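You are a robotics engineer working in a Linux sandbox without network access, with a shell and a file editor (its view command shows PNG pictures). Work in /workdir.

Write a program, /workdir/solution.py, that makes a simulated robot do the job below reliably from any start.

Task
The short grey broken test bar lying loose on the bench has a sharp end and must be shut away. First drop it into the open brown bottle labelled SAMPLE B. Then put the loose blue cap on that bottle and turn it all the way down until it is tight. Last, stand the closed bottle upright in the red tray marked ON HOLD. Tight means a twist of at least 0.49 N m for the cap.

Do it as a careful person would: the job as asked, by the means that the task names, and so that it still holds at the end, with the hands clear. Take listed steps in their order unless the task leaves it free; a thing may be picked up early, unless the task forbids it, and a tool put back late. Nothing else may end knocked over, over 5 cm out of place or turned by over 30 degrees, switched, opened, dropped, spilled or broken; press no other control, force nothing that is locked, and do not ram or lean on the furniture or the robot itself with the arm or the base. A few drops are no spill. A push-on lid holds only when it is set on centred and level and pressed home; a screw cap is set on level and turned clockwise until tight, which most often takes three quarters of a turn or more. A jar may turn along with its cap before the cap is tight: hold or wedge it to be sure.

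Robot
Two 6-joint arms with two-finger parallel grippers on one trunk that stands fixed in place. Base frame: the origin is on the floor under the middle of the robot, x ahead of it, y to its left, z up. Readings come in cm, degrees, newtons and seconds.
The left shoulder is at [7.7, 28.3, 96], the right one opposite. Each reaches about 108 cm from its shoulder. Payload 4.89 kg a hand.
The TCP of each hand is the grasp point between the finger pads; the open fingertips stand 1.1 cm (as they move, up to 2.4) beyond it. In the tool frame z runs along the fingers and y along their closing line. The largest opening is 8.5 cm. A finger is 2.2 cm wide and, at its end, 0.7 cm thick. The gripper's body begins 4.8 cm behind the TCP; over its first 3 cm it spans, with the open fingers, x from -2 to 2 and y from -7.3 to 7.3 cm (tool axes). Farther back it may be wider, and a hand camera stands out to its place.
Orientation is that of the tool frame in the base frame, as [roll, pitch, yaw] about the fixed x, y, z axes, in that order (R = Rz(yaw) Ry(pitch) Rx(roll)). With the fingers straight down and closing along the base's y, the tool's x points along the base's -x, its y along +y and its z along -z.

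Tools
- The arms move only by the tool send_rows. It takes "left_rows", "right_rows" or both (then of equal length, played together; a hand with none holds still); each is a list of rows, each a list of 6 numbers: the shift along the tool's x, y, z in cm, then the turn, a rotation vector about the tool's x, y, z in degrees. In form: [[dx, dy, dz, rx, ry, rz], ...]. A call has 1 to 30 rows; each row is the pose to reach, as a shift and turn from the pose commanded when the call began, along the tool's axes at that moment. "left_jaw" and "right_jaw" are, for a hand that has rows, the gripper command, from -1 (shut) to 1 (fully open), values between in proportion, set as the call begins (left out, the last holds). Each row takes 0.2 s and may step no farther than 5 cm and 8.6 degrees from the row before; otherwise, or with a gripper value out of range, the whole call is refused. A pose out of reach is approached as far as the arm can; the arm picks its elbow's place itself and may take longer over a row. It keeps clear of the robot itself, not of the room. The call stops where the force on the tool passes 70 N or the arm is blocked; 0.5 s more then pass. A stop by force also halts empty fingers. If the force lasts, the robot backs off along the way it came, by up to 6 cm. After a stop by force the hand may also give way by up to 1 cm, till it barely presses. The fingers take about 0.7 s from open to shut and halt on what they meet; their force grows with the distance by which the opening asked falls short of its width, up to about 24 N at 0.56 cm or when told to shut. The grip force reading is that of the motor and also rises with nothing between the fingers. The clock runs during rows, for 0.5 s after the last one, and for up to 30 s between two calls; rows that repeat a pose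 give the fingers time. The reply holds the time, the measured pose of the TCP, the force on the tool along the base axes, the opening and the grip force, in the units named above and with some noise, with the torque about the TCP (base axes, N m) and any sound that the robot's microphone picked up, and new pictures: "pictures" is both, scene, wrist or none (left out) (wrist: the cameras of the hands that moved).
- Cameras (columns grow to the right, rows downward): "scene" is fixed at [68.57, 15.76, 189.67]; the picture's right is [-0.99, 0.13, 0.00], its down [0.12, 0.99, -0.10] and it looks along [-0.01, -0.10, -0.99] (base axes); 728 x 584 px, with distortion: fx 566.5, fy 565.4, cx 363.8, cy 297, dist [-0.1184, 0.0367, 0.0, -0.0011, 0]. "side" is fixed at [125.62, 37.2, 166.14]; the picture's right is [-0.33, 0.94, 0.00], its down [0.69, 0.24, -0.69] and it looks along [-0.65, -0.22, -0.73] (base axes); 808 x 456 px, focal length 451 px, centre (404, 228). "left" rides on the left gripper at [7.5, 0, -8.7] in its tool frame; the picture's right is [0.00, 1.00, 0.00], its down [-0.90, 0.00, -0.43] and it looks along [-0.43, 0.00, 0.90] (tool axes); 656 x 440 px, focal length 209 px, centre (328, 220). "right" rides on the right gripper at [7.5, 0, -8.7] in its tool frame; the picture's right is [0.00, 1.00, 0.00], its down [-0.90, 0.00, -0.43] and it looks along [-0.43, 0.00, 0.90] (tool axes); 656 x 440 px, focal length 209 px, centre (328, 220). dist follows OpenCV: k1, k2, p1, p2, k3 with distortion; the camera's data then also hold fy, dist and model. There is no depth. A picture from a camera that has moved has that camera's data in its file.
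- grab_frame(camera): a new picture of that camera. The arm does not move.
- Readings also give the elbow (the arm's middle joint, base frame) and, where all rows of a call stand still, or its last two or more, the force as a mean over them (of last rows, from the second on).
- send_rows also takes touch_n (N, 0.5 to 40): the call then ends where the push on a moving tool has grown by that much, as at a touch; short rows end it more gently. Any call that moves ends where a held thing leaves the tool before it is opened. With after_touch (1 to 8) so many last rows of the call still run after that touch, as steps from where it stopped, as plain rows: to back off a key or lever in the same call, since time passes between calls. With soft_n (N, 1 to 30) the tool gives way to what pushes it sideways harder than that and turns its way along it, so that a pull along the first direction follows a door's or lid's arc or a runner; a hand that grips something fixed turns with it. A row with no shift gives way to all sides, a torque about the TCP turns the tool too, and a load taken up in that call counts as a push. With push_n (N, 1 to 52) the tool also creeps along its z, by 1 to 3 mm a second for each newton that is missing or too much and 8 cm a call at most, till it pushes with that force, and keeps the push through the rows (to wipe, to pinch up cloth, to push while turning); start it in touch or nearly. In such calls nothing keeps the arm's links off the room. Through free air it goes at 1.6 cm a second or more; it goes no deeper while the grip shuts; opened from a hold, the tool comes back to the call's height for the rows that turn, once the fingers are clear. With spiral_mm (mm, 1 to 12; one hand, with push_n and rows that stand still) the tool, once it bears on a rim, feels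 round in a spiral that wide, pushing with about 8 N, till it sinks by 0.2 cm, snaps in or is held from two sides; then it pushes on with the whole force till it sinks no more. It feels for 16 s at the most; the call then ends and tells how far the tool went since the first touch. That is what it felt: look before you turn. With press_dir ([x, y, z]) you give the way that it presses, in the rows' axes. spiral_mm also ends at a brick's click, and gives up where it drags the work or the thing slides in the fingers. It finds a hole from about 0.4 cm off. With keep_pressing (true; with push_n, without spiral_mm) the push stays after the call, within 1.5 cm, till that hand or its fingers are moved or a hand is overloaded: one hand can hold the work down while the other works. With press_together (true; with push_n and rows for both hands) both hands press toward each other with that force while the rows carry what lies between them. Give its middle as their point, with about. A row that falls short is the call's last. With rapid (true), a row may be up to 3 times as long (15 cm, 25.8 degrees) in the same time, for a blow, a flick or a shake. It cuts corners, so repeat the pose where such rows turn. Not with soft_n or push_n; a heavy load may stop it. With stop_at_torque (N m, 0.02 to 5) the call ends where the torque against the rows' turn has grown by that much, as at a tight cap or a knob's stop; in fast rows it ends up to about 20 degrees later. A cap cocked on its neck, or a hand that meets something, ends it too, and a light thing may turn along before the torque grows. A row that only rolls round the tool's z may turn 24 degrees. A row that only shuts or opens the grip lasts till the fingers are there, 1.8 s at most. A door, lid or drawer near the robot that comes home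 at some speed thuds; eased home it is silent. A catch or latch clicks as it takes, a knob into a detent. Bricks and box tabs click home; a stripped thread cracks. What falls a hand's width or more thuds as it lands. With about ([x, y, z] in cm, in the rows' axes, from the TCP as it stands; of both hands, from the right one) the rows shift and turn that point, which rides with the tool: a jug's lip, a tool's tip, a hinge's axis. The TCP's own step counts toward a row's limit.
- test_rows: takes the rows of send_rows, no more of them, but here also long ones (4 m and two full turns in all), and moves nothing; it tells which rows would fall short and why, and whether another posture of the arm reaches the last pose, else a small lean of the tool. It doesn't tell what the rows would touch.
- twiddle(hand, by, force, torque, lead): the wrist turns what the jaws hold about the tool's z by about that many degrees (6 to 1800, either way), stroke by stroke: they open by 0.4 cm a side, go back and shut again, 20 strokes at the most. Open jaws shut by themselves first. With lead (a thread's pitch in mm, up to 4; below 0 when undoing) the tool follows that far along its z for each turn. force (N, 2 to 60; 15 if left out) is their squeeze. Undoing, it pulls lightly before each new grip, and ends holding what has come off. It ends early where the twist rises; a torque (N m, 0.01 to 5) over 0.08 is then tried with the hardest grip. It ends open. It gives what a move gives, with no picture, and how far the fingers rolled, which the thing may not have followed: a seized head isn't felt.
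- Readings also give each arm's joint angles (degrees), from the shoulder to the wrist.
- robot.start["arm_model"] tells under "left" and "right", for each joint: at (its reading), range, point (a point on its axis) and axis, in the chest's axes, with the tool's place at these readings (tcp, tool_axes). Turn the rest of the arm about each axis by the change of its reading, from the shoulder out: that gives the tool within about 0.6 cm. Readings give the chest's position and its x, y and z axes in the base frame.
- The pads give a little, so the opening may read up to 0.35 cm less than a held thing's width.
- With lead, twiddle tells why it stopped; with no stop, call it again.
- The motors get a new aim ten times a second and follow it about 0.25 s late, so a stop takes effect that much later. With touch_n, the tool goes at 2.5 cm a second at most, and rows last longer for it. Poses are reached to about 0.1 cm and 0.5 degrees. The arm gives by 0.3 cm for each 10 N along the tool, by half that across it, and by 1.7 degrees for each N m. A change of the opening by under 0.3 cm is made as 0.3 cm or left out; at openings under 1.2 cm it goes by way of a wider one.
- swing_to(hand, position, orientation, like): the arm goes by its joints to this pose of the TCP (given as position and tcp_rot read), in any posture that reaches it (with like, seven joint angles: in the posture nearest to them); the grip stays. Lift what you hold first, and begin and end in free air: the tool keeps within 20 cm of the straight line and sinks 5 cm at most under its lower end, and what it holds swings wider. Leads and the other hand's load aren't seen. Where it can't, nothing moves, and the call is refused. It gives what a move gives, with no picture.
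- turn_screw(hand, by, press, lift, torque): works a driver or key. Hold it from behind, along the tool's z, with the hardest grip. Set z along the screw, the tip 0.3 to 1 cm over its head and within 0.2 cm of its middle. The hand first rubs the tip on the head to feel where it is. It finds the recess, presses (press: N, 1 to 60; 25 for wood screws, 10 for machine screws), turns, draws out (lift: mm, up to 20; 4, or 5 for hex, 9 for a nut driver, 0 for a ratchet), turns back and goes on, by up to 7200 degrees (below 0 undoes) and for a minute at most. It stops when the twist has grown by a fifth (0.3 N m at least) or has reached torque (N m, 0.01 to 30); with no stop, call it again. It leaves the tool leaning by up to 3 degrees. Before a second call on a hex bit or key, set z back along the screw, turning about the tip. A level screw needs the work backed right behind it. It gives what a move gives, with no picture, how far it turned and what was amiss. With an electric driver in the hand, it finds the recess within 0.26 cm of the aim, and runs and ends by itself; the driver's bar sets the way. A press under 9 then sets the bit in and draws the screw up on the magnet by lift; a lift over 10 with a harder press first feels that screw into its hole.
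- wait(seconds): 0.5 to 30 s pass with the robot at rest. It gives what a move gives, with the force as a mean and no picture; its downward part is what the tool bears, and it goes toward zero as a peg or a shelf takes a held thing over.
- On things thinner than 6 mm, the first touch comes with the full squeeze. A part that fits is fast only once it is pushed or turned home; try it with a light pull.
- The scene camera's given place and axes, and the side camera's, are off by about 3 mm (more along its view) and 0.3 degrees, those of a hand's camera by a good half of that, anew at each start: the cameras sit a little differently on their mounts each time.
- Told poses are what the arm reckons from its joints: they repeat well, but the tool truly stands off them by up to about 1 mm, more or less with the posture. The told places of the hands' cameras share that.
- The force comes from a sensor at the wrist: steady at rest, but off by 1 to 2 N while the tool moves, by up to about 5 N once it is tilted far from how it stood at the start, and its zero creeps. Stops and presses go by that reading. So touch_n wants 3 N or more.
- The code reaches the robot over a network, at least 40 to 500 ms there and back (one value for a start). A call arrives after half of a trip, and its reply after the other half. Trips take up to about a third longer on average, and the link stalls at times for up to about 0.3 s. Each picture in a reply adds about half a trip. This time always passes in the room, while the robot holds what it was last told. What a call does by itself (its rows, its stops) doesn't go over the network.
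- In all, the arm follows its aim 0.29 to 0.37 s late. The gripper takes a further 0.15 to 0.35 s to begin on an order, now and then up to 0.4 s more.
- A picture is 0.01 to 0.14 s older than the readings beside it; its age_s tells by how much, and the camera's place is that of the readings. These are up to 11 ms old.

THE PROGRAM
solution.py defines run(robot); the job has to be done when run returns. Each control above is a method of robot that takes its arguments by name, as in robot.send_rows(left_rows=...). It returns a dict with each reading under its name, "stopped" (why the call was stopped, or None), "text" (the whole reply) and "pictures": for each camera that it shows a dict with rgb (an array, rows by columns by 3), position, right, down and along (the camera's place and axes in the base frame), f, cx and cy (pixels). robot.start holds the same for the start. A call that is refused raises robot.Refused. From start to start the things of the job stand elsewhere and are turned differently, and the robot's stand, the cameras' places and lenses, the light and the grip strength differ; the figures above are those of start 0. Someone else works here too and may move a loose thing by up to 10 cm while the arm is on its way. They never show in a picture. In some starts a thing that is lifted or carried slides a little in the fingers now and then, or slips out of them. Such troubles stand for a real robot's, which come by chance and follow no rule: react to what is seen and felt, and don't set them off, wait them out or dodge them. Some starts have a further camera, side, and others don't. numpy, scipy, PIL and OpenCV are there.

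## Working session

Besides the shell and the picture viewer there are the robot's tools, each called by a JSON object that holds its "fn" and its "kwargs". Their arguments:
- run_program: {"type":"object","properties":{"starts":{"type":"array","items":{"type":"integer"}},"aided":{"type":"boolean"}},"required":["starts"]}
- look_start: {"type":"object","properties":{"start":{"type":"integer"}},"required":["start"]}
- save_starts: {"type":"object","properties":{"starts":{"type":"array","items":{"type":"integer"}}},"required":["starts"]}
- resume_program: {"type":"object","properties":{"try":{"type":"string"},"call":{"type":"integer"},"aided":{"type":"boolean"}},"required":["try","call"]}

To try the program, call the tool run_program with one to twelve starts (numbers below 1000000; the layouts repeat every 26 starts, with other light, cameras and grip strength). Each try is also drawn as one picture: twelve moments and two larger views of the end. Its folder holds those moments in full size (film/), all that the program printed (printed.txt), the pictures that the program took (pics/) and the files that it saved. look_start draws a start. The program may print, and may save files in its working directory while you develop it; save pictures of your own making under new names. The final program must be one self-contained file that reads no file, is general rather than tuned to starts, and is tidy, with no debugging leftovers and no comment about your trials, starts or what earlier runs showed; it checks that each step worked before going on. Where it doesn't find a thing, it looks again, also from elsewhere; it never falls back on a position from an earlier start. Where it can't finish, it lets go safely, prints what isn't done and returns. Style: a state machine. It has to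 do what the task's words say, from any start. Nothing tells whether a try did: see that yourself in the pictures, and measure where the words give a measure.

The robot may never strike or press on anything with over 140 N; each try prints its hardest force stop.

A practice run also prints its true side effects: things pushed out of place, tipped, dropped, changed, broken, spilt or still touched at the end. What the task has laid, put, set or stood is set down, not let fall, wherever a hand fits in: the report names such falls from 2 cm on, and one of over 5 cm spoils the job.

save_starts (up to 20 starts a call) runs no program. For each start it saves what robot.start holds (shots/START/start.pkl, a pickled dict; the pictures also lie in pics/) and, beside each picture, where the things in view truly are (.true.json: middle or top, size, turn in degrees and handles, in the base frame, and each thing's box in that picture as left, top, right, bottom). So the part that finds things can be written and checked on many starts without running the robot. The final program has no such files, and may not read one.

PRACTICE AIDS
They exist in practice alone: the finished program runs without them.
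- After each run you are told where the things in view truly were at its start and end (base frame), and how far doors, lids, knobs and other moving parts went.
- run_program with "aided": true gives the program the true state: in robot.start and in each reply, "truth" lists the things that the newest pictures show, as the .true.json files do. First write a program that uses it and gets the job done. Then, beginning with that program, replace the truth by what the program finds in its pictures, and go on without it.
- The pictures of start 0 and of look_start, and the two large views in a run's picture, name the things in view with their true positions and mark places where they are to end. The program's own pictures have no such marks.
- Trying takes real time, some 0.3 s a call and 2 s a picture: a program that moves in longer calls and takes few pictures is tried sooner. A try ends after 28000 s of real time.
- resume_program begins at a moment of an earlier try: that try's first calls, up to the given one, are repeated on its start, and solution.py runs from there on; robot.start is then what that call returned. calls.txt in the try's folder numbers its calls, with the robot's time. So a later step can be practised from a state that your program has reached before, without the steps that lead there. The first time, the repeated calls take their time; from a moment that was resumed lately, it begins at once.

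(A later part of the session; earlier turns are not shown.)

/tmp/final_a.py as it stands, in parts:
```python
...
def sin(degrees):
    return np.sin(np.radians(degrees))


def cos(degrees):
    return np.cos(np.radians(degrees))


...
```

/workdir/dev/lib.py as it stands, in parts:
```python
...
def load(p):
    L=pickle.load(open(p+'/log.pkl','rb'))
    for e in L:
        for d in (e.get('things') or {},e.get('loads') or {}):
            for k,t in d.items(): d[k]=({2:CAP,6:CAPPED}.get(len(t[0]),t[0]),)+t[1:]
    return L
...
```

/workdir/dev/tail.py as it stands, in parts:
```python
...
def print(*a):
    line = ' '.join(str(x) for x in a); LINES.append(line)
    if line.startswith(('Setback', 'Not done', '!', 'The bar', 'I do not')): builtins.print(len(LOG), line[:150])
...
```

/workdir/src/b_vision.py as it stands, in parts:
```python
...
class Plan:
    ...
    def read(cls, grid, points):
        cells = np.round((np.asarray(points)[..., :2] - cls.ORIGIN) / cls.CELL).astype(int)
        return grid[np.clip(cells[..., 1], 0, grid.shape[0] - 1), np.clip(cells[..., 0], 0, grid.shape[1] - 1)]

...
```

View /workdir/v/a.png

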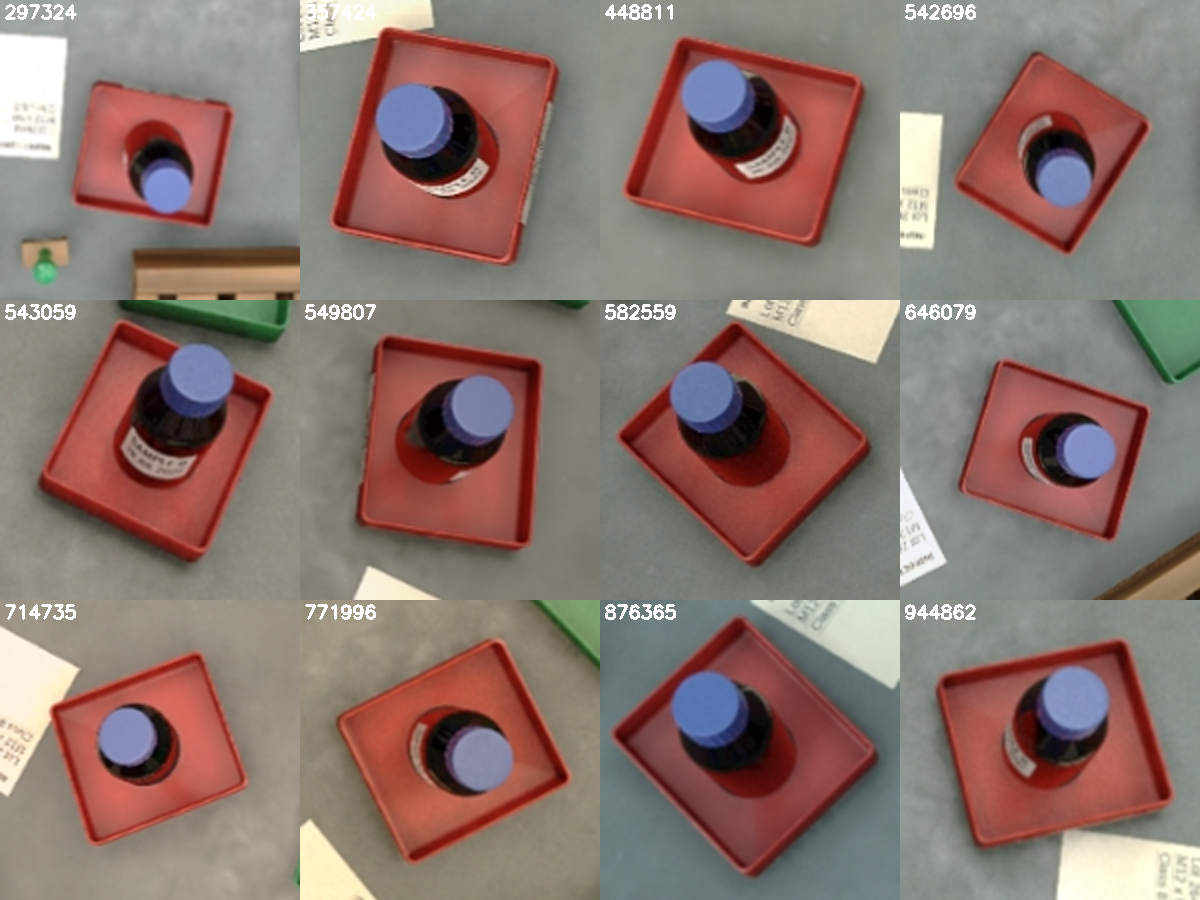

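View /workdir/runs/030_start542696/film.png

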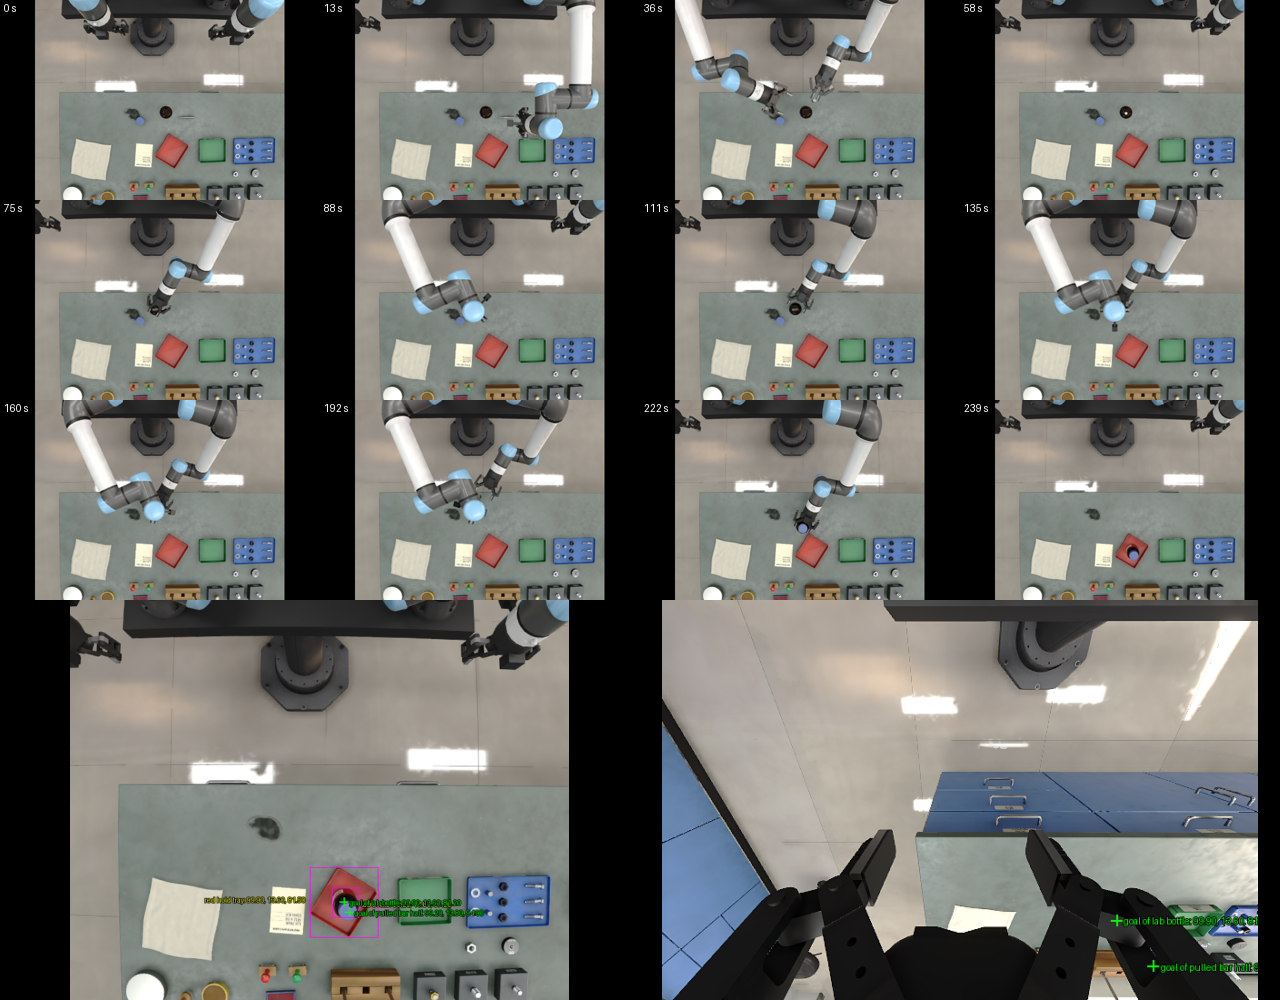

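View /workdir/runs/030_start357424/film.png

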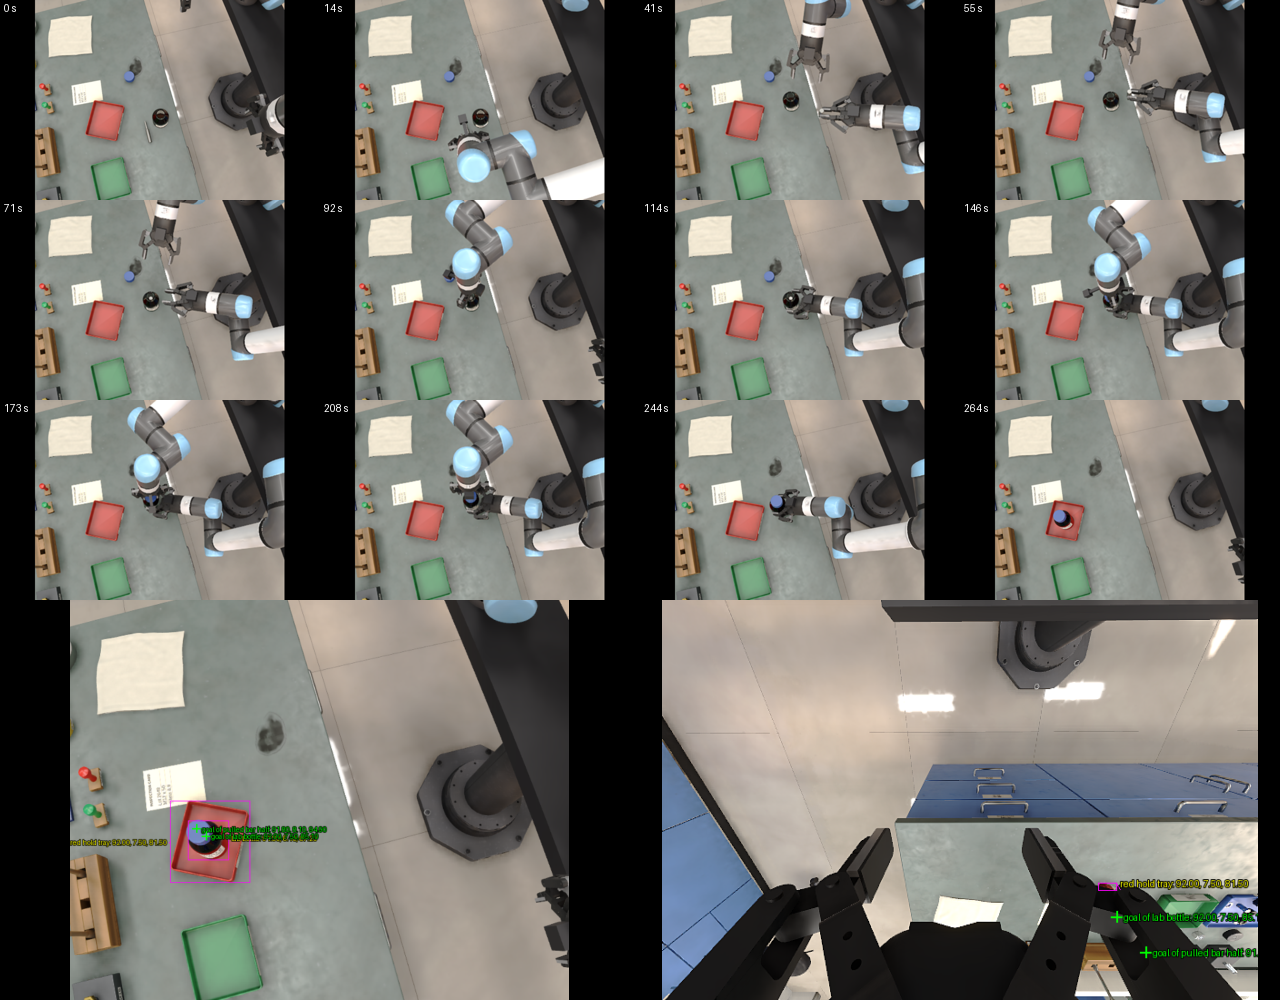

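```bash
cd /workdir && cat > dev/inside.py <<'EOF'
# per try: the hand camera's look into the bottle just before it is held for capping
import sys,glob,json,cv2,numpy as np
tiles=[]
for run in sys.argv[1:]:
  for d in sorted(glob.glob(f'/workdir/runs/{run}_start*')):
    fs=[f for f in sorted(glob.glob(d+'/pics/*.png')) if ('_left' in f or '_right' in f) and '/000_' not in f]
    def over(f):
        j=json.load(open(f[:-4]+'.json')); p=np.array(j['position'],float); a=np.array(j['along'],float)
        return abs(p[2]-107.8)<0.8 and abs(a[2]+0.9)<0.02
    got=[f for f in fs if over(f)]
    row=[cv2.resize(cv2.imread(f)[183:273,283:373],(150,150),interpolation=cv2.INTER_CUBIC) for f in got[-2:]]
    while len(row)<2: row.append(np.zeros((150,150,3),np.uint8))
    t=np.hstack(row); cv2.putText(t,d.split('start')[-1],(4,16),0,0.55,(0,255,255),2); tiles.append(t)
while len(tiles)%4: tiles.append(np.zeros_like(tiles[0]))
cv2.imwrite('/workdir/v/a.png',np.vstack([np.hstack(tiles[i:i+4]) for i in range(0,len(tiles),4)]))
EOF
python3 dev/inside.py 029 030; sed -n 1,26p runs/030_start357424/calls.txt; cat runs/030_start357424/pics/021_right.json | head -c 600
```

```text
1 2.3 s send_rows
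2 5.3 s send_rows
3 5.7 s grab_frame
4 14.1 s send_rows
5 14.4 s grab_frame
6 17.1 s send_rows
7 17.5 s grab_frame
8 19.3 s send_rows
9 22.9 s send_rows
10 25.5 s send_rows
11 27.1 s send_rows
12 34.4 s send_rows
13 36.9 s send_rows
14 41.4 s send_rows
15 41.8 s grab_frame
16 42.4 s grab_frame
17 47.1 s send_rows
18 47.5 s grab_frame
19 50.6 s send_rows
20 54.8 s send_rows
21 55.2 s grab_frame
22 55.8 s grab_frame
23 57.6 s send_rows
24 58.0 s grab_frame
25 60.0 s send_rows
26 61.4 s send_rows
{"position": [58.82, -6.68, 106.91], "right": [-0.9108, 0.4127, -0.0018], "down": [0.1156, 0.2594, 0.9589], "along": [0.3962, 0.8732, -0.2839], "f": 208.8, "cx": 328.0, "cy": 220.0, "age_s": 0.102}
```

View /workdir/v/a.png

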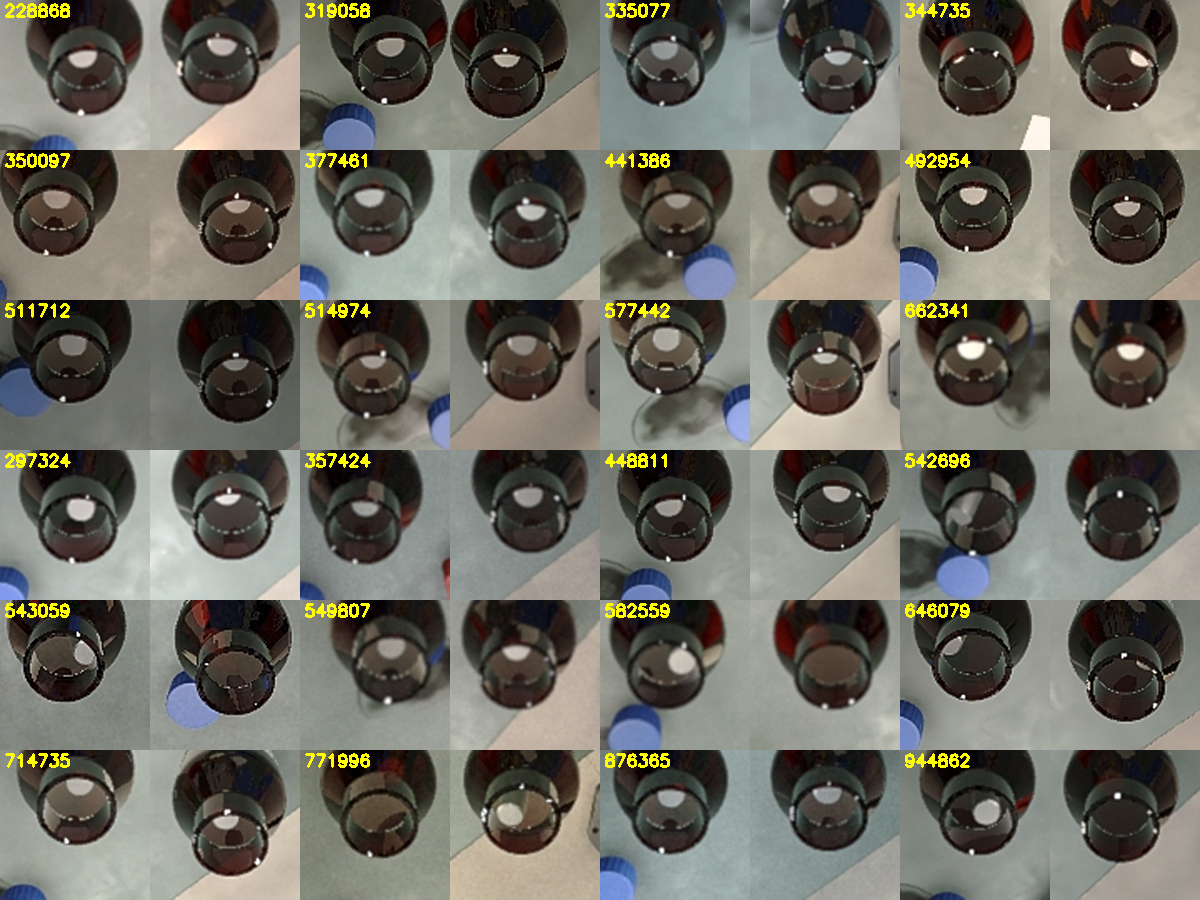

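```bash
cd /workdir && cmp solution.py /tmp/final_a.py && cp solution.py final_checked.py && cat > solution.py <<'EOF'
def run(robot):
    s = robot.start
    print({k: s[k] for k in ("clock", "left_position", "left_tcp_rot", "left_contact_force", "right_position", "stopped") if k in s})
EOF
```

```text
(no output)
```

{"fn": "resume_program", "kwargs": {"try": "runs/030_start357424", "call": 11}}

```text
start 357424: the program ran to its end; ended at 27 s after 0 calls; force stops 0; side effects: tensile half is still touched; picture: runs/031_start357424/film.png
truly, at the start (base frame, cm): pulled bar half middle [75.0, 17.0, 80.8], turned 90.0 degrees; lab bottle middle [68.2, 13.5, 86.8], turned 179.0 degrees; red hold tray middle [92.0, 7.5, 81.5], turned -116.0 degrees; cap middle [77.0, -10.0, 81.3], turned 90.0 degrees
truly, at the end (base frame, cm): pulled bar half middle [75.1, 17.0, 81.7], turned 178.0 degrees; lab bottle middle [70.2, 5.3, 86.8], turned 178.0 degrees; red hold tray middle [92.0, 7.5, 81.5], turned -116.0 degrees; third gauging bench drawer middle [77.0, 34.0, 66.5], slid to 0.0 (shut 0.0, open 38.0); green accepted tray middle [95.0, 33.0, 81.5], turned -89.0 degrees; cap middle [77.0, -10.0, 81.3], turned 90.0 degrees; flat washer middle [93.0, 49.2, 80.5], turned 90.0 degrees; inspection card middle [98.0, -8.0, 80.0], turned -94.0 degrees; ground dowel pin middle [93.0, 53.0, 81.6], turned 90.0 degrees; flat washer middle [99.0, 49.2, 80.5], turned 90.0 degrees; ground dowel pin middle [99.0, 53.0, 81.6], turned 90.0 degrees; large hex nut middle [91.2, 58.0, 81.1], turned 61.0 degrees; large hex nut middle [96.0, 58.0, 81.1], turned 98.0 degrees
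truly, parts that move: third gauging bench drawer slides from 0 (shut) to 380 (open) mm: 0 at the start, 0 to 0 on the way, 0 at the end
{'clock': 27.1, 'left_position': [75.11, 19.42, 83.79], 'left_tcp_rot': [-180.0, -22.1, -91.0], 'left_contact_force': [1.5, 0.5, -2.6], 'right_position': [40.03, -41.97, 115.0], 'stopped': None}
```

{"fn": "resume_program", "kwargs": {"try": "runs/030_start357424", "call": 12}}

```text
start 357424: the program ran to its end; ended at 35 s after 0 calls; force stops 0; side effects: tensile half is still touched; picture: runs/032_start357424/film.png
truly, at the start (base frame, cm): pulled bar half middle [75.0, 17.0, 80.8], turned 90.0 degrees; lab bottle middle [68.2, 13.5, 86.8], turned 179.0 degrees; red hold tray middle [92.0, 7.5, 81.5], turned -116.0 degrees; cap middle [77.0, -10.0, 81.3], turned 90.0 degrees
truly, at the end (base frame, cm): pulled bar half middle [64.2, 17.0, 101.8], turned -16.0 degrees; lab bottle middle [70.2, 5.3, 86.8], turned 178.0 degrees; red hold tray middle [92.0, 7.5, 81.5], turned -116.0 degrees; cap middle [77.0, -10.0, 81.3], turned 90.0 degrees; green accepted tray middle [95.0, 33.0, 81.5], turned -89.0 degrees; third gauging bench drawer middle [77.0, 34.0, 66.5], slid to 0.0 (shut 0.0, open 38.0)
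truly, parts that move: third gauging bench drawer slides from 0 (shut) to 380 (open) mm: 0 at the start, 0 to 0 on the way, 0 at the end
{'clock': 34.4, 'left_position': [63.0, 18.27, 104.47], 'left_tcp_rot': [-146.8, 47.1, -165.6], 'left_contact_force': [3.0, 0.8, -3.6], 'right_position': [40.03, -41.96, 115.01], 'stopped': None}
```

{"fn": "resume_program", "kwargs": {"try": "runs/030_start357424", "call": 13}}

```text
start 357424: the program ran to its end; ended at 37 s after 0 calls; force stops 0; side effects: tensile half is still touched; picture: runs/033_start357424/film.png
truly, at the start (base frame, cm): pulled bar half middle [75.0, 17.0, 80.8], turned 90.0 degrees; lab bottle middle [68.2, 13.5, 86.8], turned 179.0 degrees; red hold tray middle [92.0, 7.5, 81.5], turned -116.0 degrees; cap middle [77.0, -10.0, 81.3], turned 90.0 degrees
truly, at the end (base frame, cm): pulled bar half middle [61.7, 17.0, 102.1], turned -22.0 degrees; lab bottle middle [70.2, 5.3, 86.8], turned 178.0 degrees; red hold tray middle [92.0, 7.5, 81.5], turned -116.0 degrees; cap middle [77.0, -10.0, 81.3], turned 90.0 degrees; third gauging bench drawer middle [77.0, 34.0, 66.5], slid to 0.0 (shut 0.0, open 38.0)
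truly, parts that move: third gauging bench drawer slides from 0 (shut) to 380 (open) mm: 0 at the start, 0 to 0 on the way, 0 at the end
{'clock': 36.9, 'left_position': [59.8, 17.85, 104.42], 'left_tcp_rot': [-179.6, 67.8, 156.5], 'left_contact_force': [3.6, 2.3, -4.1], 'right_position': [40.03, -41.98, 115.0], 'stopped': None}
```

```bash
cd /workdir && cp final_checked.py solution.py && md5sum solution.py /tmp/final_a.py
```

```text
1a48025c7ae6217fec61f6a4cc001c41  solution.py
1a48025c7ae6217fec61f6a4cc001c41  /tmp/final_a.py
```

```bash
cd /workdir && python3 - <<'EOF'
import cv2,json,numpy as np
d='runs/030_start357424/pics/'; ims=[]
for n in ('007_left','009_left'):
    j=json.load(open(d+n+'.json')); im=cv2.imread(d+n+'.png'); p=np.array(j['position']); A=np.array([j['right'],j['down'],j['along']])
    print(n,p)
    for (x,y),c,t in (((68.2,13.5),(0,255,255),'first place'),((70.2,5.3),(255,0,255),'later place')):
        for a in np.radians(np.arange(0,360,12)):
            l=A@(np.array([x+3.5*np.cos(a),y+3.5*np.sin(a),80])-p)
            if l[2]>1: cv2.circle(im,(int(328+j['f']*l[0]/l[2]),int(220+j['f']*l[1]/l[2])),1,c,-1)
        cv2.putText(im,t,(5,20 if t[0]=='f' else 42),0,0.6,c,2)
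    ims.append(im)
cv2.imwrite('v/a.png',np.hstack(ims))
EOF
rm -f final_checked.py; md5sum solution.py; python3 -c "import ast;ast.parse(open('/workdir/solution.py').read());print('ok')"; tail -3 solution.py
```

```text
007_left [ 74.93  18.4  113.95]
009_left [74.91 18.4  99.33]
1a48025c7ae6217fec61f6a4cc001c41  solution.py
ok

def run(robot):
    Job(robot).run()
```

View /workdir/v/a.png

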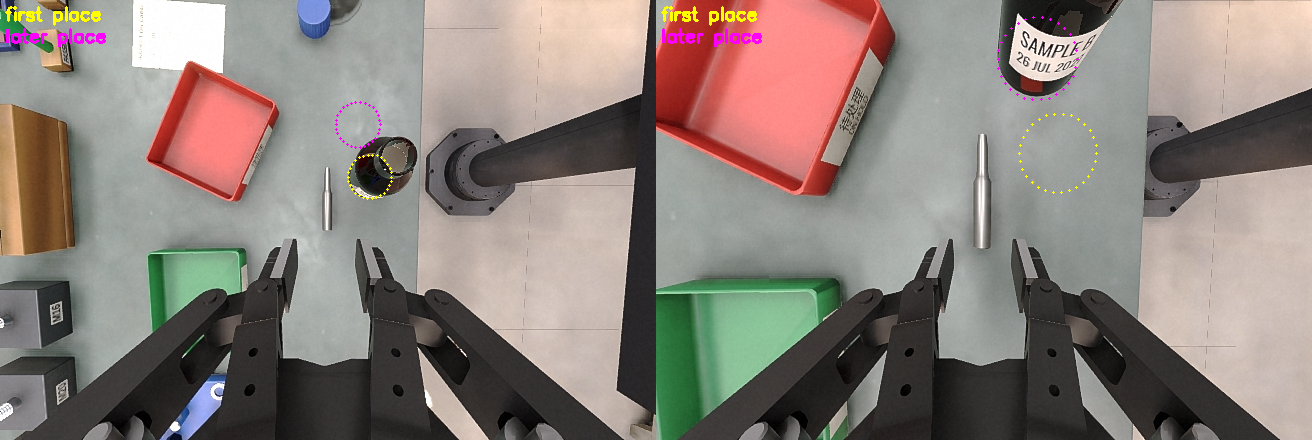

